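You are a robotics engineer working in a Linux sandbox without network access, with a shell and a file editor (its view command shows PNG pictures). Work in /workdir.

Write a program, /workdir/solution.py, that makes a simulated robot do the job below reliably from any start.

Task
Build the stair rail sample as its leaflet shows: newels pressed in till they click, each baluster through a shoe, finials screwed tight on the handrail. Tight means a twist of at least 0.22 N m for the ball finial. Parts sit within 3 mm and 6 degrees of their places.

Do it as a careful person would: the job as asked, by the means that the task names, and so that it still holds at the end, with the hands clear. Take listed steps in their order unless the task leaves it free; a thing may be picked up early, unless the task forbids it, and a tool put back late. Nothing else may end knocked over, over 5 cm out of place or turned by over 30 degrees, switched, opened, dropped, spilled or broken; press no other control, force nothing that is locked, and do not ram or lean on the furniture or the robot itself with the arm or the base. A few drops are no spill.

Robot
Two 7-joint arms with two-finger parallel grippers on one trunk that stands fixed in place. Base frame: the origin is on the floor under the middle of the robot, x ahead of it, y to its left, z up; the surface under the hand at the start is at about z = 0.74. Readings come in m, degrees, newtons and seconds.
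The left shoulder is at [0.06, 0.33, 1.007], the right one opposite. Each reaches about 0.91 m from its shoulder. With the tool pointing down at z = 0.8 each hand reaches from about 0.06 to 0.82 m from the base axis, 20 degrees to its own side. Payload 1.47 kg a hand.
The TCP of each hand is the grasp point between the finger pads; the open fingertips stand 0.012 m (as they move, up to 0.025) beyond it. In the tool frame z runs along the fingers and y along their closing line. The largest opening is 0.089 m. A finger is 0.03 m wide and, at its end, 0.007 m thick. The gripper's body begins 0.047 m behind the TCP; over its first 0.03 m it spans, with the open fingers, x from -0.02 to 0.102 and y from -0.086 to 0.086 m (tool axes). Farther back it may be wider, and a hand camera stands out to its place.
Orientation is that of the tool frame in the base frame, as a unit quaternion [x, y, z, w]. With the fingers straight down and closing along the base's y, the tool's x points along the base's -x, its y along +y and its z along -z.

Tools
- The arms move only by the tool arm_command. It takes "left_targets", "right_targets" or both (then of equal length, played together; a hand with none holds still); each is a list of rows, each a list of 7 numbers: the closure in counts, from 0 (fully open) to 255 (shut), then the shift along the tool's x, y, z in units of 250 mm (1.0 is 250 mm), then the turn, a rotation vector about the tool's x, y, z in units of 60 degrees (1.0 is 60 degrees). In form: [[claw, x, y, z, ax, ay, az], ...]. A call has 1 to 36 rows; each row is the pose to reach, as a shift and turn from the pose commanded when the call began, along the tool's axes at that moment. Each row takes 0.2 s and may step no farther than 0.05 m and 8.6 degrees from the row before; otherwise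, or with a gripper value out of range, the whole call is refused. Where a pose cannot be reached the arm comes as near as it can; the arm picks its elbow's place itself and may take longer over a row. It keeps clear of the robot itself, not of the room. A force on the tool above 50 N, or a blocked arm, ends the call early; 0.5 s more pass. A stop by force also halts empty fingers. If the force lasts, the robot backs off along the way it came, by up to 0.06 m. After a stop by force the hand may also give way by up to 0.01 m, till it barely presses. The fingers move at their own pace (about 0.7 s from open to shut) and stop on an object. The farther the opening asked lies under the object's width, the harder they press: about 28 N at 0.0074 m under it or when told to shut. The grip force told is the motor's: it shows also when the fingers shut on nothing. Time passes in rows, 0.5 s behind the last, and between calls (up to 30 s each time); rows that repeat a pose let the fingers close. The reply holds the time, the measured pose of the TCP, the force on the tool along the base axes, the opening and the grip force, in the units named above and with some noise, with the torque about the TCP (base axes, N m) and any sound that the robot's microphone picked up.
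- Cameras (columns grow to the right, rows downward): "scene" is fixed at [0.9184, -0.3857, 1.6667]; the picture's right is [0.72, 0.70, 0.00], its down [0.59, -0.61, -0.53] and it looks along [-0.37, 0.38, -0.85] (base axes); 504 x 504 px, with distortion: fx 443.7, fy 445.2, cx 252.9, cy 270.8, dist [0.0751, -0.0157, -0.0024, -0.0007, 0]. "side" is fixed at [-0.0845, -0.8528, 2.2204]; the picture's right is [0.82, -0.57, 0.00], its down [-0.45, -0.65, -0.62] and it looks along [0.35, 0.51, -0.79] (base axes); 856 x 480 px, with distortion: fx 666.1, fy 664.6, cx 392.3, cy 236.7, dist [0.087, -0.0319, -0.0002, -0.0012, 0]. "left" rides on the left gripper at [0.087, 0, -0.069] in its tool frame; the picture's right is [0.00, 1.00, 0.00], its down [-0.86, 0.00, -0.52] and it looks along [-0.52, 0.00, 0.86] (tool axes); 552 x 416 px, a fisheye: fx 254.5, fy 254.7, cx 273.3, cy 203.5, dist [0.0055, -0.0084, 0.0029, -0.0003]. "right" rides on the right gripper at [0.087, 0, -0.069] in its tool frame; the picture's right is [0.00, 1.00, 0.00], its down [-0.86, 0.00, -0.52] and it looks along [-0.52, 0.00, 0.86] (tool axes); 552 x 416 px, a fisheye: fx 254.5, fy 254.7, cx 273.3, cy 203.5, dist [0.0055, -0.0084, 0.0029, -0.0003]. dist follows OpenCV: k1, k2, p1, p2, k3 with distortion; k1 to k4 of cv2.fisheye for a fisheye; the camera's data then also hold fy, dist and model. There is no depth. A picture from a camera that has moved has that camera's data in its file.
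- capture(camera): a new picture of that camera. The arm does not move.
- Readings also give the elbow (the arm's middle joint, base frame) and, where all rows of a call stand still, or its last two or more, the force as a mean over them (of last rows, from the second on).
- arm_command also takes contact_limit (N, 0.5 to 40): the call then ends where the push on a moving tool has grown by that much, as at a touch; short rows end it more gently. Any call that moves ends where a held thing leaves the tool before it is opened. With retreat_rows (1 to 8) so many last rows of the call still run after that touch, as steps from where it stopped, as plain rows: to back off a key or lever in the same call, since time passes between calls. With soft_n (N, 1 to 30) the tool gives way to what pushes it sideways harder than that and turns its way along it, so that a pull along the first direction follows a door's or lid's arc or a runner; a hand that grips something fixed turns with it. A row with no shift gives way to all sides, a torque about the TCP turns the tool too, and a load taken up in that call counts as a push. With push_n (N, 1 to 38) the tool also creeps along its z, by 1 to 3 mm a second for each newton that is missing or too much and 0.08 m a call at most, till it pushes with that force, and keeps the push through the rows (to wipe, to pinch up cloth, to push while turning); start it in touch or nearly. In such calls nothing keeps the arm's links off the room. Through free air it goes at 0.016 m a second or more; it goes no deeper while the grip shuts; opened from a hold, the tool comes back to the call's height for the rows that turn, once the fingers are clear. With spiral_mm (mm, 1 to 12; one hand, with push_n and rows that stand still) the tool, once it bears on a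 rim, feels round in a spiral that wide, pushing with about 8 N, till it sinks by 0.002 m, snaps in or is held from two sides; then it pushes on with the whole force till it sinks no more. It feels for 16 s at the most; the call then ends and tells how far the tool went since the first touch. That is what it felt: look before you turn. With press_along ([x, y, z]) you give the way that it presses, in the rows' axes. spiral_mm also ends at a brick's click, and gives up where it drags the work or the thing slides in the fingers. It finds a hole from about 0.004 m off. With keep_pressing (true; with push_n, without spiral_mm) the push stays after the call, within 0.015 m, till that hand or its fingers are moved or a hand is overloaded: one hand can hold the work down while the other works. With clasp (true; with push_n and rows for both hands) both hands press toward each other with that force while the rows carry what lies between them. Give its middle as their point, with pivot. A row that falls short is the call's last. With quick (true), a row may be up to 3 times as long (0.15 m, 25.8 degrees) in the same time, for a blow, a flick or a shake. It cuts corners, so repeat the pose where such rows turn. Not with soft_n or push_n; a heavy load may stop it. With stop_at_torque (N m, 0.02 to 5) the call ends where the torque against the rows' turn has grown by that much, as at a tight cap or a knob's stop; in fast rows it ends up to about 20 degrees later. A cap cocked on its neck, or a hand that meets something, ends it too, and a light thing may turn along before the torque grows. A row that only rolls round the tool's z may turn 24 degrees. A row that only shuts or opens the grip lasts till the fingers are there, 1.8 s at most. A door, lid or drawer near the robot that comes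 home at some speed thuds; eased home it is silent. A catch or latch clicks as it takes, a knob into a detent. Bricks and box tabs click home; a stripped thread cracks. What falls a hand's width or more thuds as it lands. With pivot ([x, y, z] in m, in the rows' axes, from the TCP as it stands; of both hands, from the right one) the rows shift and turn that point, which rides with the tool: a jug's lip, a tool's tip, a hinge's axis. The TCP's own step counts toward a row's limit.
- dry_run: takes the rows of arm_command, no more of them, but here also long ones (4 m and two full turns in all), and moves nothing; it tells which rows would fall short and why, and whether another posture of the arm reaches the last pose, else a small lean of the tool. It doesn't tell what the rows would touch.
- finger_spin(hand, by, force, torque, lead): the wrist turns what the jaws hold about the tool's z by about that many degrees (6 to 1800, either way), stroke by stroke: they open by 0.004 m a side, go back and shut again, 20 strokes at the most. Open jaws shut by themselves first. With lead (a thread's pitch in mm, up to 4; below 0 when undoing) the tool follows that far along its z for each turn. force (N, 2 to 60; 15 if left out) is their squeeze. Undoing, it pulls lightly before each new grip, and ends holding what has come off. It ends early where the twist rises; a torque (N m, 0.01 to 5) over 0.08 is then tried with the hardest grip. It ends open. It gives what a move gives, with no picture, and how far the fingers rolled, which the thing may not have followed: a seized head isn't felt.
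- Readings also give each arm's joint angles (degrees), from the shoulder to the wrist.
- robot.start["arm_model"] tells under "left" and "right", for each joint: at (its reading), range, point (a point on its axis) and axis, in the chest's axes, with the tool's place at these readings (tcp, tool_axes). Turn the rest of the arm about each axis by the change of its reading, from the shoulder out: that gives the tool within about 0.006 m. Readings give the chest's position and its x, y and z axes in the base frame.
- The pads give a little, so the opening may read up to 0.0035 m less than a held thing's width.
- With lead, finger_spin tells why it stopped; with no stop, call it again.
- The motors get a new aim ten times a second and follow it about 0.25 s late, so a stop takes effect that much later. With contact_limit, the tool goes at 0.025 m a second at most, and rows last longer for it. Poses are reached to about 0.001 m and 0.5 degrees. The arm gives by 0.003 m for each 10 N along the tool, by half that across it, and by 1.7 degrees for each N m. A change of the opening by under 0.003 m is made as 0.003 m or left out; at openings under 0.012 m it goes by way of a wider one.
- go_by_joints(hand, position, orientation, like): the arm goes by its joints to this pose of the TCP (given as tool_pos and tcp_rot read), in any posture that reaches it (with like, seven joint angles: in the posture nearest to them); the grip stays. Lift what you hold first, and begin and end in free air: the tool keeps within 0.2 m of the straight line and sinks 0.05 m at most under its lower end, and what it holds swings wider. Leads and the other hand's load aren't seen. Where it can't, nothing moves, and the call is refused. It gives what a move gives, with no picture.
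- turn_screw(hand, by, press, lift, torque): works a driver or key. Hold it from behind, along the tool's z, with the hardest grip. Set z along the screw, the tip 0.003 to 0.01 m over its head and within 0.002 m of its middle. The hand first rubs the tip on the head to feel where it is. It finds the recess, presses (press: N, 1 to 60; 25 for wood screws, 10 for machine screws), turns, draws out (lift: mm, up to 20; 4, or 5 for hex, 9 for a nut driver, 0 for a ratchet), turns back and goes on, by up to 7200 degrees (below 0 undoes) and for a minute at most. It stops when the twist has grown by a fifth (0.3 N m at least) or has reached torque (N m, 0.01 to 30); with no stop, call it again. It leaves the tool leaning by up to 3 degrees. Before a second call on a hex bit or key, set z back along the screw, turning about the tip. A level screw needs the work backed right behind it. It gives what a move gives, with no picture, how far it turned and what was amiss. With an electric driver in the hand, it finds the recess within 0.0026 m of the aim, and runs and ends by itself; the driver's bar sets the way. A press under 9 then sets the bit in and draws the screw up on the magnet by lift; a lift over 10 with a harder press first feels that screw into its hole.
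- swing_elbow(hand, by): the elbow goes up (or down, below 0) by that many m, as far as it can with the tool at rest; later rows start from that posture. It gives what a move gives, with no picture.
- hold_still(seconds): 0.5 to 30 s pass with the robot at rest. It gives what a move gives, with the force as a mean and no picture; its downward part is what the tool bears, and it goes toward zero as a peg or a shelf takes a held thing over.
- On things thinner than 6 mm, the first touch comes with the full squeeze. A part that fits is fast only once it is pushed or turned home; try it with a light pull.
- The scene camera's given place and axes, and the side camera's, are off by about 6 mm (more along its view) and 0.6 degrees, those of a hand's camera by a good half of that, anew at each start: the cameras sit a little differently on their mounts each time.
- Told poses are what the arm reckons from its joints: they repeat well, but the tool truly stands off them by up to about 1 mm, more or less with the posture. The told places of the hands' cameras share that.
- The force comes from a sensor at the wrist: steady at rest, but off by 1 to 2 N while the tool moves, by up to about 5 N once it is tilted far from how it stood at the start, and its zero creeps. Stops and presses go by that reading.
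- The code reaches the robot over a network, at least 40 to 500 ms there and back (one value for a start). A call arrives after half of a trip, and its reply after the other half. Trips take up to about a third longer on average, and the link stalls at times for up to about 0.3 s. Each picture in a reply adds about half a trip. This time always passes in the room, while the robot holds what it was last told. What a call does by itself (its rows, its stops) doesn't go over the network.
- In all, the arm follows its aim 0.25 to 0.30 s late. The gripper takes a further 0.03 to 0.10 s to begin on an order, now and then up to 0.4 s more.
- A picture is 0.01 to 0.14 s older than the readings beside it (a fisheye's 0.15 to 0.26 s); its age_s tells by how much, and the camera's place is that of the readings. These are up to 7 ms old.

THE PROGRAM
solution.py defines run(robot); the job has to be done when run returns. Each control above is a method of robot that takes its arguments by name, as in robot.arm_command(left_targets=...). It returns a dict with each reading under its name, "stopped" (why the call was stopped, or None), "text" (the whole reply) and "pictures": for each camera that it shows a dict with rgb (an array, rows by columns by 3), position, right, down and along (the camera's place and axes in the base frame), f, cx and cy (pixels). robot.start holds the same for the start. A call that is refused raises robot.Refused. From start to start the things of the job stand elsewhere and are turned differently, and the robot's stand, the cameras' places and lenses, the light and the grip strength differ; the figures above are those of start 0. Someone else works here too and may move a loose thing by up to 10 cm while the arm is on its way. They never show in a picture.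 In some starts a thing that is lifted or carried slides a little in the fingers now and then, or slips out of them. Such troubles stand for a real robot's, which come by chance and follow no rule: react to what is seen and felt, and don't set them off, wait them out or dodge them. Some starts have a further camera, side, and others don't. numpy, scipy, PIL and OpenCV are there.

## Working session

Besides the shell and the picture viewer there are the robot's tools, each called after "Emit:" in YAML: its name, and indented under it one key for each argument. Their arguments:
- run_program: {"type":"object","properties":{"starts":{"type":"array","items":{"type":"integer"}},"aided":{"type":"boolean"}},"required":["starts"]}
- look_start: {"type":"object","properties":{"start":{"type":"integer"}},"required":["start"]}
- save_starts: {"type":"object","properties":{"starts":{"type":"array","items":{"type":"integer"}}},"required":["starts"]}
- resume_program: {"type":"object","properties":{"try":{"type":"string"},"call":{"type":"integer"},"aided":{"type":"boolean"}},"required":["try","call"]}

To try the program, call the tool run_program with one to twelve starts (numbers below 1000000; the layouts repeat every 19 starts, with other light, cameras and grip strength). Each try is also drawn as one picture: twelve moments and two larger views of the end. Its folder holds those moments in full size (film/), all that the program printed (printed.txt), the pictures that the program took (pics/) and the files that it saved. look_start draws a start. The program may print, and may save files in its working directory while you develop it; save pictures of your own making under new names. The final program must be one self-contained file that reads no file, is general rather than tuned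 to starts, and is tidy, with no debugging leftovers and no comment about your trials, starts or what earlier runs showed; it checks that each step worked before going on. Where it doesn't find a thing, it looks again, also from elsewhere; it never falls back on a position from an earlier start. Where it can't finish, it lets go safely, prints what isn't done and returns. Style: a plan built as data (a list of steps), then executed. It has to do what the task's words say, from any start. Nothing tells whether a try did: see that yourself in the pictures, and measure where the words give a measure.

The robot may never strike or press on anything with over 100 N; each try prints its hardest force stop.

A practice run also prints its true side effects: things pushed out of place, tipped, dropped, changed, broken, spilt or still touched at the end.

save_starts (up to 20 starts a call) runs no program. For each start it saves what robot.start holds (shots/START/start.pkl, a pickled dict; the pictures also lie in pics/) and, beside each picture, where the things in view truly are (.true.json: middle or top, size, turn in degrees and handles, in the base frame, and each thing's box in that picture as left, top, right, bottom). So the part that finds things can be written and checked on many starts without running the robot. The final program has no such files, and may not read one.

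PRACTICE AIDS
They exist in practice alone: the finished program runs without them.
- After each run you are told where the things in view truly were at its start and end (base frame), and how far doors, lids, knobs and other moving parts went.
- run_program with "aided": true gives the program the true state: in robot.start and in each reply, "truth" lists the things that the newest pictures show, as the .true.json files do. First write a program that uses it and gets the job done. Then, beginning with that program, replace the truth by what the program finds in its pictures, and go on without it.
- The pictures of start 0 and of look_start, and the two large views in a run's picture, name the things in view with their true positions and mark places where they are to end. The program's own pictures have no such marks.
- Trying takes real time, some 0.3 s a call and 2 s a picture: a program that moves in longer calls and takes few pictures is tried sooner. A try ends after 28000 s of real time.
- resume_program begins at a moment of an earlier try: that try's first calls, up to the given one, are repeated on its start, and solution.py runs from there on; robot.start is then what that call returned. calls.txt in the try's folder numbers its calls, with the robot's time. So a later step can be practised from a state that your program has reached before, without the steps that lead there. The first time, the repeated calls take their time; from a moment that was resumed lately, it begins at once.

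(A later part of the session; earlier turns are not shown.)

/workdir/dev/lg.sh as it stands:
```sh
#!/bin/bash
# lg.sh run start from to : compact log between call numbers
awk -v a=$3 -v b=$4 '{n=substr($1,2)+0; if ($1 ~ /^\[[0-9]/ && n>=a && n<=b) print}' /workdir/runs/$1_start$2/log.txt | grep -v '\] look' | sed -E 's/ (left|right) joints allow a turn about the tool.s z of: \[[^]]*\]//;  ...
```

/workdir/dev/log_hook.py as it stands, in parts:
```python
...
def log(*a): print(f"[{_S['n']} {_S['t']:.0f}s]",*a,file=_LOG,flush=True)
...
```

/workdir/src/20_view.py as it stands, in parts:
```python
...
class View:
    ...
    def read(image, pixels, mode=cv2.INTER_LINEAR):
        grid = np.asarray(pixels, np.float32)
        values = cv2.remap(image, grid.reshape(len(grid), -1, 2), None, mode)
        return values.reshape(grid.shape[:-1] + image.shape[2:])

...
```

View /workdir/v/a.png

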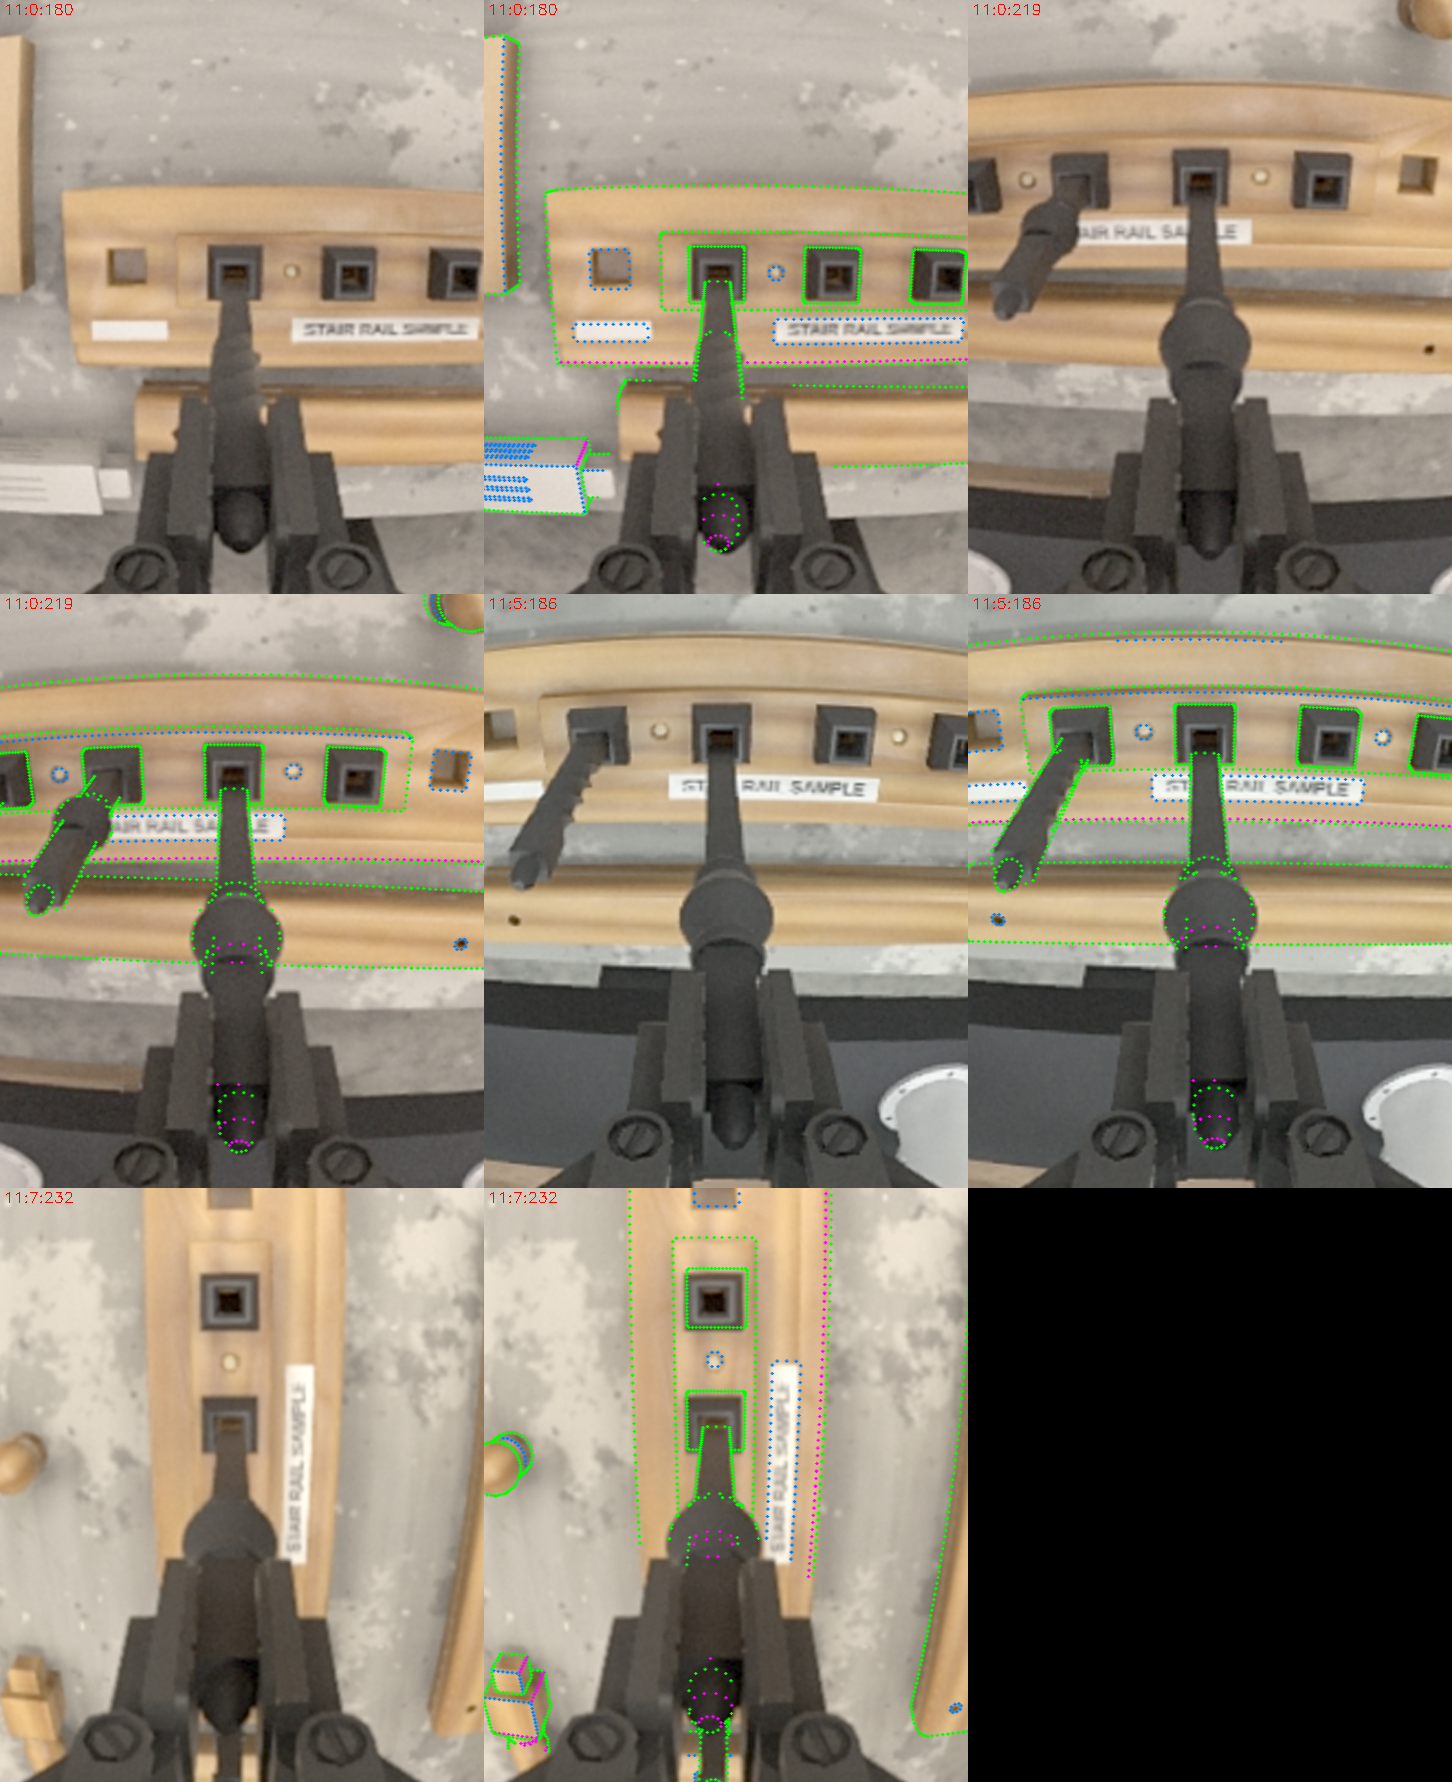

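```bash
cd /workdir; python3 - <<'E'
import re,glob,numpy as np
for f in sorted(glob.glob('runs/011_start*/log.txt')):
    L=open(f).read().splitlines();ctx=''
    for i,l in enumerate(L):
        if '] ==' in l: ctx=l.split('== ')[1];k=0
        m=re.search(r'fit (.*?) moved \[(.*?)\] ([\d.]+)deg share ([\d.]+)/(\d+) vs truth \[(.*?)\] yaw (\S+) tilt (\S+)/(\S+)',l)
        if m and ctx.startswith('take'):
            k+=1
            if k==3 and m[1]!='base' and m[1] in ctx:
                e=np.array(m[6].split(),float)
                if (np.linalg.norm(e)>2.8 and np.linalg.norm(e)<50) or abs(float(m[8])-float(m[9]))>1.5: print(f.split('/')[1],l[:150]);print('      ',L[i+1][:150])
E
echo; dev/lg.sh 011 6 122 136 230
```

```text
011_start1 [59 120s]    fit shoe moved [ 0.05 -0.07 -0.3 ] 0.1deg share 0.05/105 vs truth [-1.53 -1.13  6.19] yaw -0.1 tilt 0.3/4
       [59 120s]    fit shoe moved [-1.71 -0.49 -6.66] 3.1deg share 0.38/118 vs truth [-3.29 -1.55 -0.18] yaw 0.1 tilt 3.3/4
011_start1 [100 198s]    fit shoe moved [-0.33  0.   -0.36] 0.2deg share 0.41/114 vs truth [-2.91 -0.77 -0.67] yaw -0.2 tilt 0.4/1
       [100 198s]    fit shoe moved [-0.57  0.02 -0.61] 0.4deg share 0.42/116 vs truth [-3.14 -0.76 -0.91] yaw -0.2 tilt 0.6/1
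011_start10 [270 539s]    fit oak newel moved [-0.12 -0.08 -1.06] 0.9deg share 0.27/330 vs truth [-1.67  1.07  0.63] yaw -0.2 tilt 1.0/5
       [270 539s]    fit oak newel moved [ 2.35 -0.11 -1.1 ] 4.3deg share 0.29/320 vs truth [0.8  1.04 0.6 ] yaw -0.2 tilt 4.4/5
011_start14 [152 231s]    fit shoe moved [ 0.14  0.83 -1.5 ] 0.7deg share 0.42/112 vs truth [ 1.09 -0.49  2.58] yaw 0.3 tilt 0.6/1
       [152 231s]    fit shoe moved [ 0.   -1.38 -6.46] 7.6deg share 0.45/109 vs truth [ 0.95 -2.7  -2.38] yaw 0.3 tilt 7.4/1
011_start9 [56 97s]    fit shoe moved [-0.06 -0.62 -0.04] 1.5deg share 0.56/96 vs truth [ 0.66 -1.92  0.05] yaw 0.2 tilt 1.6/0
       [56 97s]    fit shoe moved [-0.09 -0.01  0.15] 4.1deg share 0.57/96 vs truth [ 0.63 -1.32  0.24] yaw 0.3 tilt 4.1/0

[122 205s] arm l 36r c255 d[16.32 -176.52 39.04] a64.7 p [671.4 71.1 866.2] F [-0.1, -0.7, -0.5] w 0.034 
[123 211s] arm l 27r c255 d[88.2 63.52 43.63] a50.3 p [611.6 -25.7 836.9] F [-0.2, -0.4, 0.0] w 0.034 
[124 212s] go_ l dJ40 J[-32 83 61 107 -41 -6 -49] p [635.9 -18.7 782.5] F [0.1, -0.5, 0.0] w 0.034 STOP stopped (left hand): the arm was blocked; the commanded pose is now the measured one the left forearm leant on something, up t
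[124 212s] TROUBLE in put_down the left hand did not get through: stopped (left hand): the arm was blocked; the commanded pose is now the measured one
[124 212s] == clear_hands
[124 212s] == put_down left
[125 216s] go_ l dJ0 J[-38 39 56 110 -28 31 -115] p [644.7 157.8 858.1] F [-0.3, -0.5, -0.4] w 0.034 the left forearm leant on something, up to 8 N stops so far: 1
[126 218s] go_ l dJ1 J[-9 16 15 129 -28 15 -146] p [606. 266.6 841. ] F [0.0, -0.3, -0.5] w 0.034 stops so far: 1
[127 220s] go_ l dJ2 J[-5 21 9 128 -36 10 -139] p [606.9 268.2 801.7] F [0.1, -0.4, -0.5] w 0.034 stops so far: 1
[129 221s] fit finial moved [-0.27 -0.14 0.19] 0.2deg share 0.44/104 vs truth [293.59 -262.68 26.87] yaw 9.1 tilt 87.7/88
[129 221s] fit finial moved [-0.79 -0.2 0.43] 0.7deg share 0.43/103 vs truth [293.08 -262.74 27.11] yaw 8.4 tilt 87.2/88
[129 221s] == lower left
[130 222s] arm l 1r c255 d[-1. -0.42 0.43] a0.3 p [607.3 266.9 801.5] F [0.0, -0.5, -0.4] w 0.034 stops so far: 1
[131 226s] arm l 15r c255 d[11.7 -0.11 27.39] a0.0 {'contact_limit': 4} p [607.8 267.9 775.4] F [-0.1, -0.2, 0.2] w 0.034 STOP touch@15
[132 227s] arm l 1r c126 d[0. 0. 0.] a0.0 p [607.7 267.9 775.3] F [-0.1, -0.4, -0.2] w 0.0449 stops so far: 1
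[133 229s] arm l 7r c126 d[0. -0. -70.] a0.0 p [579.8 264.6 839.5] F [-0.1, -0.4, -0.3] w 0.0449 stops so far: 1
[133 229s] == search_for
[134 231s] go_ l dJ1 J[-1 12 1 90 0 78 -147] p [598.7 326.9 1040.3] F [0.0, -0.3, -0.4] w 0.0449 stops so far: 1
[135 232s] arm l 1r c0 d[0. 0. 0.] a0.0 p [598.8 326.9 1040.3] F [0.0, -0.2, -0.2] w 0.0888 stops so far: 1
```

```bash
cd /workdir; dev/lg.sh 011 14 0 8 200;  dev/lg.sh 011 14 34 62 200 | grep -v "fit .* share 0.[5-9]./[0-9]* *$" | tail -32; echo; dev/lg.sh 011 14 86 92 200; echo S10; dev/lg.sh 011 10 264 298 170 | grep -v "arm . 2r"
```

```text
[0 0s] == build_in shoe rail
[0 0s] #### direct_move shoe rail 0 shoe rail left lean 0 0 w 46/56 cost 1.3 from [595.67 -32.17 740. ] to [462.15 -26.59 772. ] 0s
[1 4s] go_ r dJ2 J[-33 -35 -1 126 -1 89 -34] p [300.1 -499.9 1100.2] F [-0.2, -0.5, 0.1] w 0.0888 
[1 4s] == take left shoe rail
[2 5s] arm l 1r c94 d[0. 0. 0.] a0.0 p [383.9 76.4 1052.8] F [0.0, 0.1, -0.1] w 0.056 
[3 8s] go_ l dJ0 J[34 42 0 78 0 60 -56] p [595.5 -32.2 837. ] F [0.0, 0.2, -0.1] w 0.056 
[5 9s] fit shoe rail moved [-0.76 0.8 -0.59] 0.2deg share 0.77/292 vs truth [-1.09 1.63 -0.79] yaw 0.2 tilt 0.0/0
[6 10s] arm l 1r c94 d[0.19 0.57 0.95] a0.2 p [595.2 -32.4 836. ] F [0.0, 0.0, 0.0] w 0.056 
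[7 15s] arm l 18r c94 d[0. 0. 70.] a0.0 {'contact_limit': 8} p [598.3 -32.5 775.8] F [-0.9, 0.4, 2.0] w 0.056 STOP touch@18
[7 15s] TROUBLE in take the shoe rail is not where it was
[7 15s] TROUBLE in build_in the shoe rail is not where it was
[7 15s] == clear_hands
[8 17s] arm l 7r c94 d[-0. -0. -60.4] a0.0 p [597.6 -32.4 835.6] F [0.1, 0.2, -0.2] w 0.056 
[8 17s] == search_for shoe rail
[35 55s] go_ r dJ2 J[-33 -36 -1 126 -1 89 -35] p [299.4 -499.3 1100.7] F [-0.1, 0.0, 0.3] w 0.0888 
[35 55s] == take left shoe rail
[36 58s] go_ l dJ1 J[28 42 -1 77 1 60 -64] p [634. 28.5 840.8] F [0.1, 0.2, 0.0] w 0.056 
[38 59s] fit shoe rail moved [-1.51 2.16 -0.65] 0.0deg share 0.79/294 vs truth [-0.37 1.99 -0.85] yaw 0.3 tilt 0.0/0
[39 60s] arm l 1r c94 d[-1.91 1.87 0.62] a0.0 p [631.1 31. 840. ] F [-0.2, 0.0, 0.2] w 0.056 
[40 65s] arm l 18r c94 d[0. -0. 70.] a0.0 {'contact_limit': 8} p [631.1 30.4 770.4] F [-0.1, -0.1, 0.0] w 0.056 
[41 66s] arm l 1r c255 d[0. 0. 0.] a0.0 p [631.1 30.4 770.6] F [-0.4, 0.1, 0.1] w 0.046 
[43 67s] fit shoe rail moved [-0.7 -0.01 -0.18] 0.1deg share 0.75/233 vs truth [-1.07 1.98 -1.03] yaw 0.2 tilt 0.0/0
[44 69s] arm l 3r c255 d[-0.14 0.09 -24.65] a0.0 p [631.1 31.4 795.1] F [0.0, 0.0, -1.5] w 0.046 
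[45 70s] go_ l dJ0 J[41 19 0 109 0 52 -50] p [461.5 -27.8 873.3] F [0.0, 0.1, -1.3] w 0.046 
[46 71s] go_ l dJ1 J[41 22 1 111 0 47 -50] p [461.7 -27.6 832.2] F [-0.2, 0.5, -1.6] w 0.046 
[48 72s] fit shoe rail moved [0.05 0.08 -0.13] 0.0deg share 0.66/234 vs truth [-0.63 2.28 -0.93] yaw 0.2 tilt 0.3/0
[48 72s] fit shoe rail moved [0.05 0.09 -0.12] 0.0deg share 0.66/234 vs truth [-0.63 2.29 -0.93] yaw 0.2 tilt 0.3/0
[48 72s] fit base moved [-0.04 2.79 0. ] 0.0deg share 0.64/172 vs truth [0.1 2.93 0.5 ] yaw 0.3 tilt 0.0/0
[48 72s] == lower left
[49 73s] arm l 1r c255 d[-1.92 -0.56 0. ] a0.2 p [462.3 -26. 832.6] F [0.0, 0.0, -1.4] w 0.046 
[50 76s] arm l 17r c255 d[-0.09 0.04 33.57] a0.0 {'contact_limit': 4} p [462.2 -26.3 814.7] F [-0.1, -0.7, -1.5] w 0.046 STOP touch@11
[51 77s] arm l 2r c255 d[1.01 -0. -2.57] a0.0 p [463.2 -27. 818.4] F [0.0, -0.1, -1.3] w 0.046 
[52 79s] arm l 9r c255 d[-0.05 0.02 17.76] a0.0 {'contact_limit': 4} p [462.4 -26.8 814.6] F [-0.1, 0.0, -1.2] w 0.046 STOP touch@4
[53 80s] arm l 2r c255 d[-1.99 -0. -2.5 ] a0.0 p [462.7 -24.6 818.2] F [0.0, 0.0, -1.5] w 0.046 
[54 81s] arm l 9r c255 d[-0.05 0.02 17.66] a0.0 {'contact_limit': 4} p [462.4 -26.1 815.3] F [-0.1, -0.3, 0.0] w 0.046 STOP touch@4
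[55 82s] arm l 2r c255 d[1.01 -1. -2.48] a0.0 p [463.2 -25.5 817.6] F [0.0, 0.0, -1.4] w 0.046 
[56 83s] arm l 10r c255 d[-0.05 0.02 18.36] a0.0 {'contact_limit': 4} p [463.5 -26.6 816.1] F [-0.7, 0.2, -0.5] w 0.046 STOP touch@4
[57 84s] arm l 2r c255 d[0.01 2. -2.6 ] a0.0 p [461.3 -26. 819.3] F [0.0, 0.0, -1.3] w 0.046 
[58 87s] arm l 10r c255 d[-0.05 0.02 19.16] a0.0 {'contact_limit': 4} p [461.6 -26.5 802.8] F [0.1, -0.1, 0.2] w 0.046 STOP touch@10
[59 88s] arm l 1r c94 d[0. 0. 0.] a0.0 p [461.1 -25.5 802.6] F [0.3, -0.1, 0.1] w 0.0564 
[60 90s] arm l 8r c94 d[-0. 0. -70.] a0.0 p [461.5 -25.8 873.1] F [0.1, 0.1, -0.2] w 0.0564 
[62 92s] == inspect shoe rail
[62 92s] fit shoe rail moved [-0.7 -1.07 -0.78] 0.2deg share 0.65/292 vs truth [-0.6 2.13 -0.98] yaw 0.1 tilt 0.0/0
[62 92s] fit shoe rail moved [-0.77 -1.09 -0.82] 1.3deg share 0.65/293 vs truth [-0.66 2.11 -1.02] yaw 0.1 tilt 1.3/0
[62 92s] == build_in shoe
[62 92s] #### direct_move shoe -102 shoe right lean 0 0 w 32/42 cost 0.9 from [690.97 -327.17 740. ] to [459.06 -125.75 788. ] 3s

[86 131s] go_ r dJ0 J[-19 23 0 109 0 48 -14] p [573.2 -511.6 839.2] F [0.0, -0.4, -0.1] w 0.042 
[88 132s] fit shoe moved [-0.33 -0.49 0.03] 0.0deg share 0.88/59 vs truth [0.43 -0.64 0.03] yaw 0.2 tilt 0.0/0
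[89 133s] arm r 1r c135 d[-0.32 0.72 -0.22] a0.0 p [573.3 -511.4 839.1] F [-0.1, -0.5, 0.4] w 0.042 
[90 137s] arm r 18r c135 d[0. 0. 70.] a0.0 {'contact_limit': 8} p [572.9 -512.3 769. ] F [-0.2, -0.7, 0.5] w 0.042 
[91 138s] arm r 1r c255 d[0. 0. 0.] a0.0 p [572.5 -512.2 769. ] F [0.0, -0.5, 0.6] w 0.032 
S10
[264 529s] arm l 4r c255 d[6.18 0.29 -34.71] a0.0 p [584.7 435.2 810.1] F [0.6, 0.0, -2.2] M [0.01, 0.22, -0.02] w 0.042 
[265 532s] go_ l dJ0 J[-10 15 -2 121 5 34 -18] p [584.3 434.3 850.4] F [0.5, 0.3, -2.0] M [-0.04, 0.2, -0.01] w 0.042 
[266 534s] go_ l dJ2 J[47 26 0 88 -76 57 -68] p [643.9 -65. 1065.6] F [1.3, -0.4, -2.6] w 0.042 
[267 536s] go_ l dJ5 J[59 14 5 105 -97 59 -63] p [494. -165.7 1106.8] F [1.7, -0.8, -2.9] w 0.042 
[268 537s] go_ l dJ2 J[64 28 1 109 -106 63 -42] p [494. -165.4 947. ] F [1.5, -0.4, -3.0] w 0.042 
[270 539s] fit oak newel moved [-0.12 -0.08 -1.06] 0.9deg share 0.27/330 vs truth [-1.67 1.07 0.63] yaw -0.2 tilt 1.0/5
[270 539s] fit oak newel moved [2.35 -0.11 -1.1 ] 4.3deg share 0.29/320 vs truth [0.8 1.04 0.6 ] yaw -0.2 tilt 4.4/5
[270 539s] == lower left
[271 540s] arm l 1r c255 d[-0.65 0.27 3.67] a0.9 p [498.1 -165. 947.1] F [1.6, -0.2, -3.2] w 0.042 
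[272 543s] arm l 20r c255 d[38.5 -0.04 7.44] a0.0 {'contact_limit': 6} p [498. -165.3 933.9] F [1.7, -0.2, -1.4] w 0.042 STOP touch@10
[274 546s] arm l 15r c255 d[28.16 -0.03 5.44] a0.0 {'contact_limit': 6} p [496.8 -165.8 933.7] F [1.3, -0.2, -1.3] w 0.042 STOP touch@5
[276 549s] arm l 15r c255 d[27.96 -0.03 5.4 ] a0.0 {'contact_limit': 6} p [499.7 -165.3 934. ] F [1.8, -0.5, -1.5] w 0.042 STOP touch@5
[278 552s] arm l 15r c255 d[28.26 -0.03 5.46] a0.0 {'contact_limit': 6} p [497.8 -166.5 933.9] F [1.5, -0.2, -1.4] w 0.042 STOP touch@5
[280 555s] arm l 15r c255 d[28.16 -0.03 5.44] a0.0 {'contact_limit': 6} p [498.5 -164. 933.7] F [1.5, -0.2, -1.2] w 0.042 STOP touch@5
[282 558s] arm l 15r c255 d[27.96 -0.03 5.4 ] a0.0 {'contact_limit': 6} p [497. -167. 934.] F [1.5, -0.3, -1.3] w 0.042 STOP touch@6
[284 561s] arm l 15r c255 d[28.26 -0.03 5.46] a0.0 {'contact_limit': 6} p [497.2 -164.1 933.7] F [1.5, -0.3, -1.2] w 0.042 STOP touch@5
[286 564s] arm l 15r c255 d[27.96 -0.03 5.4 ] a0.0 {'contact_limit': 6} p [499.7 -166.9 933.8] F [1.3, -0.2, -1.4] w 0.042 STOP touch@5
[288 567s] arm l 15r c255 d[28.06 -0.03 5.42] a0.0 {'contact_limit': 6} p [499.5 -164. 933.7] F [1.5, 0.0, -1.5] w 0.042 STOP touch@5
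[290 570s] arm l 15r c255 d[27.96 -0.03 5.4 ] a0.0 {'contact_limit': 6} p [495.5 -165.6 933.5] F [1.2, -0.1, -0.5] w 0.042 STOP touch@5
[292 573s] arm l 15r c255 d[27.77 -0.03 5.36] a0.0 {'contact_limit': 6} p [500.5 -165.8 933.5] F [1.4, -0.1, -1.4] w 0.042 STOP touch@5
[294 576s] arm l 15r c255 d[27.77 -0.03 5.36] a0.0 {'contact_limit': 6} p [495.5 -166.6 933.6] F [1.4, -0.1, -0.9] w 0.042 STOP touch@5
[296 581s] arm l 15r c255 d[27.86 -0.03 5.38] a0.0 {'contact_limit': 6} p [495.3 -164.6 913.3] F [1.6, -0.3, -0.6] w 0.042 STOP touch@15
[297 582s] arm l 1r c106 d[0. 0. 0.] a0.0 p [495.3 -164.6 913.2] F [1.5, -0.3, -0.8] w 0.0516 
[298 584s] arm l 7r c106 d[0. -0. -70.] a0.0 p [426.5 -159. 926.2] F [1.5, -0.2, -0.8] w 0.0516 
```

```bash
cd /workdir; dev/lg.sh 011 6 110 124 330; grep -h -A1 REFUSED runs/011_start*/log.txt | cut -c1-300; grep -c "leant" runs/011_start*/log.txt; grep -h "^\[124 " runs/011_start6/log.txt | head -1;  python3 - <<'E'
import re,glob,numpy as np
for f in sorted(glob.glob('/workdir/runs/011_start*/log.txt')):
    d=[(int(m[2]),int(m[1])) for m in re.finditer(r'\[(\d+) \d+s\] go_ . dJ(\d+)',open(f).read())]
    print(f.split('/')[3],len(d),sorted(d)[::-1][:8])
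E
cat src/40_chain.py
```

```text
[110 180s] go_ r dJ1 J[-34 -35 -1 126 0 89 -34] p [299.4 -498.7 1100.4] F [-0.2, 0.1, 0.1] w 0.042 
[110 180s] == take left finial
[111 181s] arm l 1r c126 d[0. 0. 0.] a0.0 p [300.6 498.9 1099.8] F [0.2, -0.6, 0.1] w 0.0449 
[112 184s] go_ l dJ3 J[-10 12 15 135 -29 12 -144] p [579. 265.4 840.6] F [-0.1, -0.2, -0.2] w 0.0449 
[114 186s] fit finial moved [0.71 -0.25 -0.06] 0.3deg share 0.65/102 vs truth [295.29 -263.44 0.41] yaw 4.5 tilt 88.0/88
[115 187s] arm l 1r c126 d[-0.32 -0.28 0.54] a0.3 p [579.4 265. 839.7] F [0.1, -0.3, -0.2] w 0.0449 
[116 191s] arm l 18r c126 d[0. 0. 70.] a0.0 {'contact_limit': 8} p [607.4 267.5 775.2] F [0.1, -0.5, 0.1] w 0.0449 
[117 192s] arm l 1r c255 d[0. 0. 0.] a0.0 p [607.5 266.9 775.6] F [0.1, -0.5, 0.1] w 0.034 
[119 194s] fit finial moved [-0.96 -0.04 0.24] 0.3deg share 0.39/100 vs truth [294.33 -263.48 0.65] yaw 4.2 tilt 88.0/88
[120 195s] arm l 3r c255 d[-9.93 0.21 -23.34] a0.0 p [606.5 267.5 801. ] F [0.1, -0.4, -0.7] w 0.034 
[120 195s] == put_down left
[121 197s] go_ l dJ3 J[-6 17 7 134 -53 -7 -99] p [602.4 236.6 840.4] F [0.0, -0.3, -0.3] w 0.034 
[121 197s] REFUSED go_by_joints it found no way there; nothing moved
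[122 205s] arm l 36r c255 d[16.32 -176.52 39.04] a64.7 p [671.4 71.1 866.2] F [-0.1, -0.7, -0.5] w 0.034 
[123 211s] arm l 27r c255 d[88.2 63.52 43.63] a50.3 p [611.6 -25.7 836.9] F [-0.2, -0.4, 0.0] w 0.034 
[124 212s] go_ l dJ40 J[-32 83 61 107 -41 -6 -49] p [635.9 -18.7 782.5] F [0.1, -0.5, 0.0] w 0.034 STOP stopped (left hand): the arm was blocked; the commanded pose is now the measured one the left forearm leant on something, up to 64 N stops so far: 1 stopped (left hand): the arm was blocked; the commanded pose is now the measu
[124 212s] TROUBLE in put_down the left hand did not get through: stopped (left hand): the arm was blocked; the commanded pose is now the measured one
[124 212s] == clear_hands
[124 212s] == put_down left
[260 530s] REFUSED go_by_joints it found no way there; nothing moved
[261 538s] arm l 36r c255 d[-243.39  153.05  -59.1 ] a176.7  p [555.2 274.6 987.9] F [-0.2, 0.8, -2.8] w 0.042  left joints allow a turn about the tool's z of: [60.0, -290.0]
--
[303 620s] REFUSED go_by_joints it found no way there; nothing moved
[304 629s] arm l 36r c255 d[-292.12   60.     31.32] a49.6  p [ 727.    87.5 1009.4] F [1.3, 1.0, -2.4] w 0.042  left joints allow a turn about the tool's z of: [360.0, -300.0]
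--
[284 627s] REFUSED go_by_joints it found no way there; nothing moved
[285 636s] arm l 36r c255 d[-154.11 -159.77   40.83] a168.0  p [ 649.1   60.5 1031.6] F [-0.5, 0.5, -2.7] w 0.042  left joints allow a turn about the tool's z of: [190.0, -190.0]
--
[378 768s] REFUSED go_by_joints it found no way there; nothing moved
[379 776s] arm l 36r c255 d[  87.86  312.25 -181.06] a27.1  p [ 579.7  -84.2 1061.3] F [-0.4, 1.1, -0.6] M [-0.07, -0.05, -0.16] w 0.0588  left joints allow a turn about the tool's z of: [80.0, -270.0]
--
[194 306s] REFUSED go_by_joints it found no way there; nothing moved
[195 314s] arm l 36r c255 d[  26.28 -203.93  166.91] a70.8  p [612.5 -30.8 839.6] F [-1.4, 0.6, -0.6] M [-0.1, -0.16, 0.14] w 0.0345  left joints allow a turn about the tool's z of: [250.0, -150.0]
--
[155 335s] REFUSED go_by_joints it found no way there; nothing moved
[156 344s] arm r 36r c255 d[ 114.58   80.98 -172.13] a29.7  p [445.2 249.2 991.4] F [1.2, -1.3, -0.9] M [0.17, 0.04, 0.22] w 0.0344  right joints allow a turn about the tool's z of: [230.0, -230.0]
--
[155 248s] REFUSED go_by_joints it found no way there; nothing moved
[156 254s] arm l 27r c255 d[ -58.25 -204.52  -19.34] a75.4  p [544.  637.3 856.5] F [0.4, 0.3, 0.6] w 0.0346  left joints allow a turn about the tool's z of: [240.0, -200.0]
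--
[385 690s] REFUSED go_by_joints it found no way there; nothing moved
[386 698s] arm l 36r c255 d[-315.88  -68.25  169.16] a166.6  p [678.1 118.3 910.1] F [0.6, 0.4, 0.7] w 0.0589  left joints allow a turn about the tool's z of: [160.0, -220.0]
--
[143 304s] REFUSED go_by_joints it found no way there; nothing moved
[144 312s] arm r 36r c255 d[ 61.83  12.46 -46.8 ] a122.7  p [362.7 193.8 837.7] F [0.1, 0.3, -0.2] w 0.0344  right joints allow a turn about the tool's z of: [280.0, -340.0]
--
[121 197s] REFUSED go_by_joints it found no way there; nothing moved
[122 205s] arm l 36r c255 d[  16.32 -176.52   39.04] a64.7  p [671.4  71.1 866.2] F [-0.1, -0.7, -0.5] w 0.034  left joints allow a turn about the tool's z of: [160.0, -360.0]
runs/011_start0/log.txt:0
runs/011_start1/log.txt:0
runs/011_start10/log.txt:0
runs/011_start13/log.txt:0
runs/011_start14/log.txt:0
runs/011_start15/log.txt:0
runs/011_start2/log.txt:0
runs/011_start3/log.txt:0
runs/011_start5/log.txt:0
runs/011_start6/log.txt:2
runs/011_start7/log.txt:0
runs/011_start9/log.txt:0
[124 212s] go_ l dJ40 J[-32  83  61 107 -41  -6 -49]  p [635.9 -18.7 782.5] F [0.1, -0.5, 0.0] w 0.034 STOP stopped (left hand): the arm was blocked; the commanded pose is now the measured one the left forearm leant on something, up to 64 N stops so far: 1 stopped (left hand): the arm was blocked; the commanded pose is now the measured one
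011_start0 107 [(11, 433), (9, 285), (9, 251), (8, 381), (7, 227), (6, 383), (6, 354), (5, 355)]
011_start1 122 [(10, 461), (9, 359), (9, 274), (8, 188), (7, 386), (7, 322), (6, 266), (6, 252)]
011_start10 109 [(16, 85), (14, 468), (12, 84), (11, 211), (11, 73), (9, 329), (9, 328), (9, 148)]
011_start13 107 [(12, 407), (8, 329), (8, 316), (8, 288), (6, 317), (5, 307), (4, 402), (4, 300)]
011_start14 109 [(11, 95), (10, 267), (8, 184), (7, 257), (5, 402), (5, 112), (5, 29), (4, 373)]
011_start15 104 [(14, 391), (11, 267), (9, 266), (8, 419), (7, 265), (6, 455), (6, 229), (6, 207)]
011_start2 109 [(10, 316), (8, 413), (7, 247), (7, 216), (7, 112), (6, 364), (6, 339), (6, 167)]
011_start3 62 [(7, 24), (6, 164), (5, 64), (4, 111), (4, 99), (3, 209), (3, 194), (3, 191)]
011_start5 89 [(22, 3), (15, 174), (13, 194), (12, 82), (10, 48), (8, 103), (7, 71), (6, 216)]
011_start6 114 [(40, 124), (16, 393), (11, 417), (10, 99), (9, 407), (9, 260), (5, 413), (5, 336)]
011_start7 231 [(22, 82), (12, 716), (8, 400), (7, 576), (7, 522), (7, 395), (7, 356), (7, 355)]
011_start9 109 [(7, 418), (6, 194), (6, 172), (6, 67), (5, 378), (5, 262), (5, 205), (4, 432)]

# ---------------------------------------------------------------- kinematics

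class Chain:
    """One arm's joints. All methods work on many postures (rows of radians) at once."""
    EASY = np.radians([[-165, 165], [-100, 105], [-150, 150], [36, 147], [-150, 150], [-82, 150], [-163, 163]])
    GIRTH = 0.046

    def __init__(self, model, chest):
        self.at, self.limits = np.radians(model["at"]), np.radians(model["range"])
        self.points, self.axes = np.array(model["point"]) + chest, unit(model["axis"])
        self.tool = frame(squared(model["tool_axes"]).T, np.array(model["tcp"]) + chest)
        self.skews = np.array([np.cross(np.eye(3), axis) for axis in self.axes])
        self.shoulder = self.points[0]

    def forward(self, joints):
        """The tool's poses, and a point on and the direction of each joint's axis."""
        angles = np.atleast_2d(joints) - self.at
        turned_by, moved_by = np.tile(np.eye(3), (len(angles), 1, 1)), np.zeros((len(angles), 3))
        points, axes = [], []
        for point, axis, skew, angle in zip(self.points, self.axes, self.skews, angles.T[..., None, None]):
            points.append(turned_by @ point + moved_by)
            axes.append(turned_by @ axis)
            turned_by = turned_by @ (np.eye(3) + np.sin(angle) * skew + (1 - np.cos(angle)) * (skew @ skew))
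            moved_by = points[-1] - turned_by @ point
        poses = np.tile(np.eye(4), (len(angles), 1, 1))
        poses[:, :3, :3], poses[:, :3, 3] = turned_by, moved_by
        return poses @ self.tool, np.stack(points, 1), np.stack(axes, 1)

    def solve(self, poses, seeds, steps=12, upright=0.0, limits=None):
        """Postures near the seeds for the poses, and which arrive. upright draws the elbow up on the way."""
        joints, limits = np.array(np.atleast_2d(seeds), float), self.limits if limits is None else limits
        for step in range(steps + 1):
            tools, points, axes = self.forward(joints)
            twist = Rotation.from_matrix(poses[..., :3, :3] @ tools[:, :3, :3].transpose(0, 2, 1)).as_rotvec()
            error = np.c_[poses[..., :3, 3] - tools[:, :3, 3], 0.25 * twist]
            size = np.linalg.norm(error, axis=1, keepdims=True)
            if step == steps or (size.max() < 1e-4 and not upright):
                return joints, size[:, 0] < 0.001
            rates = np.concatenate([np.cross(axes, tools[:, None, :3, 3] - points), 0.25 * axes], 2)
            inverted = rates @ np.linalg.inv(rates.transpose(0, 2, 1) @ rates + 1e-4 * np.eye(6))
            wish = -joints * [0, 0, 1, 0, 0.05, 0, 0] * (upright if step < steps - 5 else 0)
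            error = error * np.minimum(1, 0.12 / (size + 1e-9)) - np.einsum("nj,nji->ni", wish, rates)
            joints = np.clip(joints + wish + np.einsum("nji,ni->nj", inverted, error), limits[:, 0], limits[:, 1])

    def postures(self, poses):
        """The easiest posture for each pose and its strain (infinite where there is none)."""
        wrists = poses[:, :3, 3] - 0.247 * poses[:, :3, 2] - self.shoulder
        seeds = np.tile([[0, 0.1, 0, 1.6, twist, bend, 0] for twist, bend in ((0, 1.2), (0, -0.8), (1.4, 1), (-1.4, 1))],
                        (len(poses), 1, 1))
        seeds[..., 0] = np.arctan2(wrists[:, 1:2], wrists[:, :1]) * self.axes[0, 2]
        seeds, targets = seeds.reshape(-1, 7), np.repeat(poses, 4, 0)
        roll = self.forward(seeds)[0][:, :3, :3].transpose(0, 2, 1) @ targets[:, :3, :3]
        seeds[:, 6] = -np.arctan2(roll[:, 1, 0] - roll[:, 0, 1], roll[:, 0, 0] + roll[:, 1, 1])
        joints, arrived = self.solve(targets, seeds, 24, 0.5, np.r_[self.EASY[:6], [[-9, 9]]])
        joints[:, 6] = (joints[:, 6] + np.pi) % (2 * np.pi) - np.pi
        strain = np.where(arrived, self.strain(joints), np.inf).reshape(-1, 4)
        return joints.reshape(-1, 4, 7)[np.arange(len(poses)), strain.argmin(1)], strain.min(1)

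    def strain(self, joints):
        slack = np.minimum(joints - self.EASY[:, 0], self.EASY[:, 1] - joints)
        strain = np.abs(joints) @ [0, 0, 0.5, 0, 0.2, 0, 0.05] + 0.5 * np.exp(-slack / 0.15).sum(1)
        return np.where(slack.min(1) < -1e-6, np.inf, strain)

    def follow(self, start, poses):
        """The postures that the arm takes along a line of poses, or None where it would fall short."""
        joints, path = start, []
        for pose in poses:
            joints, arrived = self.solve(pose, joints, limits=self.limits * 0.985)
            if not arrived[0] or not np.radians(33) < joints[0, 3] < np.radians(152):
                return None
            path.append(joints[0])

    def spine(self, joints):
        """Points from the shoulder to the flange, six to a stretch; from the twelfth on, the links lie within GIRTH."""
        tools, points, axes = self.forward(joints)
        wrist, aside = points[:, 5], axes[:, 5] * np.sign(self.shoulder[1])
        fore = axes[:, 4] * np.sign(np.sum(axes[:, 4] * (wrist - points[:, 3]), 1, keepdims=True))
        corners = np.stack([points[:, 1], points[:, 3],
                            *(wrist - back * fore + out * aside for back, out in (
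                                (0.31, 0), (0.15, 0), (0.06, 0.042), (0, 0.044), (0, -0.018))),
                            *(tools[:, :3, 3] - back * tools[:, :3, 2] for back in (0.245, 0.19)), wrist], 1)
        return np.linspace(corners[:, :-1], corners[:, 1:], 6, False, axis=2).reshape(len(tools), -1, 3)


def line(start, end, step=0.02, swing=5.0):
    """Poses on the straight way from start (left out) to end."""
    count = max(1, int(np.ceil(max(distance(start, end) / step, angle_between(start, end) / swing))))
    twist = np.r_[end[:3, 3] - start[:3, 3], Rotation.from_matrix(end[:3, :3] @ start[:3, :3].T).as_rotvec()]
    return [nudged(start, twist * k / count, start[:3, 3]) for k in range(1, count + 1)]
```

```bash
cd /workdir; for f in runs/011_start*/log.txt; do grep -B4 -A5 REFUSED $f | grep -E "go_|arm " | sed -E 's/ F \[.*//; s/  +/ /g; s/\[ /[/g' | cut -c1-110; echo; done | grep -v '^$' | head -80
```

```text
[257 527s] arm l 1r c255 d[0. 0. 0.] a0.0 p [387.6 427.3 775.1]
[260 530s] arm l 3r c255 d[-14.59 0.29 -20.25] a0.0 p [388. 426.8 800.3]
[260 530s] REFUSED go_by_joints it found no way there; nothing moved
[261 538s] arm l 36r c255 d[-243.39 153.05 -59.1 ] a176.7 p [555.2 274.6 987.9]
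[262 539s] arm l 1r c255 d[8.66 -1.25 0.99] a5.1 p [556.9 268.4 994.3]
[263 541s] go_ l dJ1 J[-15 14 0 113 55 78 -127] p [556.5 269.8 954.5]
[302 618s] arm l 3r c255 d[-6.14 -0.11 -24.44] a0.0 p [642.4 604.4 799.3]
[303 620s] go_ l dJ1 J[-8 15 4 111 45 12 32] p [723.7 387.3 1002.1]
[303 620s] REFUSED go_by_joints it found no way there; nothing moved
[304 629s] arm l 36r c255 d[-292.12 60. 31.32] a49.6 p [727. 87.5 1009.4]
[305 635s] arm l 27r c255 d[-177.5 93.83 -134.17] a37.0 p [556.8 -82.5 988.5]
[306 637s] go_ l dJ1 J[61 47 2 92 80 -63 -42] p [557.2 -82.5 948.4]
[283 626s] arm l 3r c255 d[-13.93 0.12 -20.14] a0.0 p [662. 278.2 938.2]
[284 627s] go_ l dJ0 J[0 11 -2 111 41 41 104] p [661.3 278.3 978. ]
[284 627s] REFUSED go_by_joints it found no way there; nothing moved
[285 636s] arm l 36r c255 d[-154.11 -159.77 40.83] a168.0 p [649.1 60.5 1031.6]
[286 641s] arm l 19r c255 d[44.08 89.5 -31.71] a83.6 p [627.6 -31.8 1076.5]
[287 643s] go_ l dJ2 J[46 21 2 100 -41 41 -106] p [542.1 -112.1 960.9]
[376 764s] arm l 3r c255 d[21.64 -0.09 -12.53] a0.0 p [645.5 530. 792.1]
[377 766s] go_ l dJ1 J[-30 30 4 107 74 47 -131] p [662. 484.2 856.4]
[378 768s] go_ l dJ1 J[11 36 9 85 90 -8 -109] p [805.1 198.8 978.5]
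[378 768s] REFUSED go_by_joints it found no way there; nothing moved
[379 776s] arm l 36r c255 d[87.86 312.25 -181.06] a27.1 p [579.7 -84.2 1061.3]
[380 777s] arm l 1r c255 d[-4.31 4.86 -9.84] a0.7 p [569.2 -89.8 1062. ]
[381 778s] go_ l dJ1 J[53 42 11 70 105 -60 -82] p [568.4 -89. 1022.7]
[193 303s] arm l 3r c255 d[-9.89 0.09 -23.14] a0.0 p [453.4 417.5 797.4]
[194 306s] go_ l dJ0 J[12 16 -16 115 -131 -36 -28] p [542.9 216.5 901. ]
[194 306s] REFUSED go_by_joints it found no way there; nothing moved
[195 314s] arm l 36r c255 d[26.28 -203.93 166.91] a70.8 p [612.5 -30.8 839.6]
[196 318s] arm l 17r c255 d[47.63 7.15 87.81] a37.4 p [610.4 -126.9 811.3]
[155 335s] arm r 3r c255 d[19.96 0.48 -15.05] a0.0 p [367.2 320.8 796.6]
[155 335s] REFUSED go_by_joints it found no way there; nothing moved
[156 344s] arm r 36r c255 d[114.58 80.98 -172.13] a29.7 p [445.2 249.2 991.4]
[157 346s] arm r 4r c255 d[-0.57 6.4 -17.8 ] a3.0 p [442.6 233.9 1003.2]
[158 349s] go_ r dJ1 J[4 42 6 62 25 94 56] p [621.6 -135.9 952.7]
[159 350s] go_ r dJ1 J[-10 62 2 48 21 96 39] p [659.4 -330. 810.7]
[154 246s] arm l 3r c255 d[18.58 -0.12 -17.18] a0.0 p [523.1 428.2 797.5]
[155 248s] go_ l dJ1 J[-42 14 3 139 -87 -39 37] p [523.9 428.1 887.5]
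[155 248s] REFUSED go_by_joints it found no way there; nothing moved
[156 254s] arm l 27r c255 d[-58.25 -204.52 -19.34] a75.4 p [544. 637.3 856.5]
[157 256s] go_ l dJ0 J[-24 19 -1 108 37 76 48] p [533.5 409.2 899.7]
[158 257s] go_ l dJ1 J[-24 28 -1 111 39 67 41] p [533.1 409.6 809.2]
[384 689s] arm l 3r c255 d[-15.91 -0.4 -19.36] a0.0 p [627. 472.8 796.2]
[385 690s] go_ l dJ0 J[-27 36 -1 95 45 65 56] p [627. 472.8 834.9]
[385 690s] REFUSED go_by_joints it found no way there; nothing moved
[386 698s] arm l 36r c255 d[-315.88 -68.25 169.16] a166.6 p [678.1 118.3 910.1]
[387 704s] arm l 29r c255 d[208.17 273.79 -161.12] a125.3 p [561.1 -206.9 1065.4]
[388 705s] go_ l dJ1 J[53 38 4 66 -42 60 -105] p [561. -206.1 1026.3]
[142 302s] arm r 3r c255 d[-15.38 -0.21 -19.74] a0.0 p [387.7 325.4 798. ]
[143 304s] go_ r dJ0 J[55 34 6 101 56 25 92] p [362.1 272.1 838.4]
[143 304s] REFUSED go_by_joints it found no way there; nothing moved
[144 312s] arm r 36r c255 d[61.83 12.46 -46.8 ] a122.7 p [362.7 193.8 837.7]
[145 315s] arm r 8r c255 d[-11.77 -16. -24.38] a27.0 p [335.1 188.6 851.7]
[146 316s] go_ r dJ1 J[67 32 -1 135 10 -37 -2] p [335.9 189. 811.7]
[120 195s] arm l 3r c255 d[-9.93 0.21 -23.34] a0.0 p [606.5 267.5 801. ]
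[121 197s] go_ l dJ3 J[-6 17 7 134 -53 -7 -99] p [602.4 236.6 840.4]
[121 197s] REFUSED go_by_joints it found no way there; nothing moved
[122 205s] arm l 36r c255 d[16.32 -176.52 39.04] a64.7 p [671.4 71.1 866.2]
[123 211s] arm l 27r c255 d[88.2 63.52 43.63] a50.3 p [611.6 -25.7 836.9]
[124 212s] go_ l dJ40 J[-32 83 61 107 -41 -6 -49] p [635.9 -18.7 782.5]
[124 212s] TROUBLE in put_down the left hand did not get through: stopped (left hand): the arm was blocked; th
```

```bash
cd /workdir; export OMP_NUM_THREADS=1 OPENBLAS_NUM_THREADS=1; cat dev/x2.py; cat dev/t_close.py | head -30; dev/lg.sh 011 3 86 121 170 | grep -v "go_ \|fit [a-z ]* moved.*share 0.[4-9]" | head -20
```

```text
import sys;sys.path.insert(0,'/workdir/dev')
from t_route import *
def top(shop,extra=(),name='v/a.png'):
    im=np.full((900,1300,3),255,np.uint8);P=lambda p:np.stack([650-p[...,1]*900,950-p[...,0]*900],-1).astype(np.int32)
    for p in shop.parts:
        for T,h in zip(*placed(p.pose,p.shape.boxes)):
            c=carry(T,np.array(list(itertools.product((-1,1),repeat=3)))*h);cv2.polylines(im,[cv2.convexHull(P(c))],True,(0,0,0),1)
        cv2.putText(im,p.name,tuple(P(p.middle).tolist()),0,.4,(0,0,255),1)
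    for h in shop.hands: cv2.circle(im,tuple(P(h.chain.shoulder).tolist()),8,(255,0,0),-1)
    if shop.ground is not None: cv2.polylines(im,[P(shop.ground[:,0])],True,(0,200,0),1)
    return im
if __name__=='__main__':
  ims=[]
  for n,x in ((0,.82),(8,.85)):
    r,shop=fake_shop(n);shop.mark_ground();ims.append(top(shop)[:,500:])
    for p in shop.named('shoe'):
        if p.pose[0,3]<x: continue
        here=Site(p.shape,p.pose,shop.without(p));h=shop.hands[1];R=here.reach(h)
        for key in R:
            tools=here.tools(key);op=0.042
            j,a=h.chain.solve(tools,np.tile(R[key][0],(len(tools),1)),limits=Chain.EASY)
            f,b=hand_gaps(tools,op,here.close);lg=h.link_gaps(j,here.around)
            ok=f>0.0014
            if ok.any(): print(n,key,lean(tools[0]),np.degrees(j[0]).round(),'body',b[ok].max().round(4),'link',lg[ok].max().round(4))
  cv2.imwrite('v/a.png',np.hstack(ims))
import sys;sys.path.insert(0,'/workdir/dev')
from dr import *
from t_find import ORDER,yaw_part
SH={n:s for n,s,_ in ORDER}
def found(s): return [Part(n,SH[n],p) for n,p in pickle.load(open(f'/workdir/sv/found{s}.pkl','rb'))]
_c={}
def close(s,name):
    if s not in _c: _c[s]=pickle.load(open(f'/workdir/sv/cal{s}.pkl','rb'))
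    f=f'/workdir/runs/005_start{s}/{name}.pkl';h=load_view(f).hand[0].upper()
    return load_view(f,*_c[s][h][:2])
def show(s,pname,names,idx=0,scale=3,crop=(600,450),gam=1,free=None,pose=None):
    P=found(s);part=[p for p in P if p.name==pname][idx];oth=[p for p in P if p is not part and p.name!='rack'];ims=[]
    vs=[close(s,n) for n in names]
    p0=part.pose if pose is None else pose
    for v in vs:
        p=fit(part.shape,p0,[v],on_table(3,3) if free is None else free,oth)
        print(pname,v.name[-12:],np.round((p[:3,3]-p0[:3,3])*1000,1),round(angle_between(p,p0),1),np.round(support(part.shape,p,[v],oth),2))
        ims.append(draw(v,[(part.shape,p)],scale,crop,oth,gam))
    return ims
[90 139s] arm r 1r c135 d[-0.42 0.51 -0.08] a0.0 p [779.8 -261.7 838.9] F [-0.2, 0.4, 0.0] w 0.042 
[91 143s] arm r 18r c135 d[-0. 0. 70.] a0.0 {'contact_limit': 8} p [798.9 -261.5 771.9] F [-0.3, 0.1, 0.3] w 0.042 
[92 145s] arm r 1r c255 d[0. 0. 0.] a0.0 p [798.8 -261.4 771.9] F [-0.3, 0.0, 0.3] w 0.0 
[93 146s] arm r 1r c135 d[0. 0. 0.] a0.0 p [798.8 -261.4 771.9] F [-0.4, 0.0, 0.3] w 0.0416 
[93 146s] TROUBLE in take the shoe is not where it was
[93 146s] TROUBLE in build_in the shoe is not where it was
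[93 146s] == clear_hands
[94 148s] arm r 7r c135 d[0. 0. -70.] a0.0 p [780.1 -262.2 839. ] F [0.4, 0.4, -0.1] w 0.0416 
[94 148s] == search_for shoe
[96 153s] arm r 1r c0 d[0. 0. 0.] a0.0 p [609.5 -382.5 1040.7] F [-0.1, -0.2, 0.3] w 0.0888 
[119 180s] == build_in shoe
[119 180s] #### direct_move shoe 102 NONE 1s
[119 180s] #### detour shoe 102 NONE 7s
[119 180s] TROUBLE in build_in there is no way to bring a shoe
[119 180s] == clear_hands
[119 180s] == search_for
```

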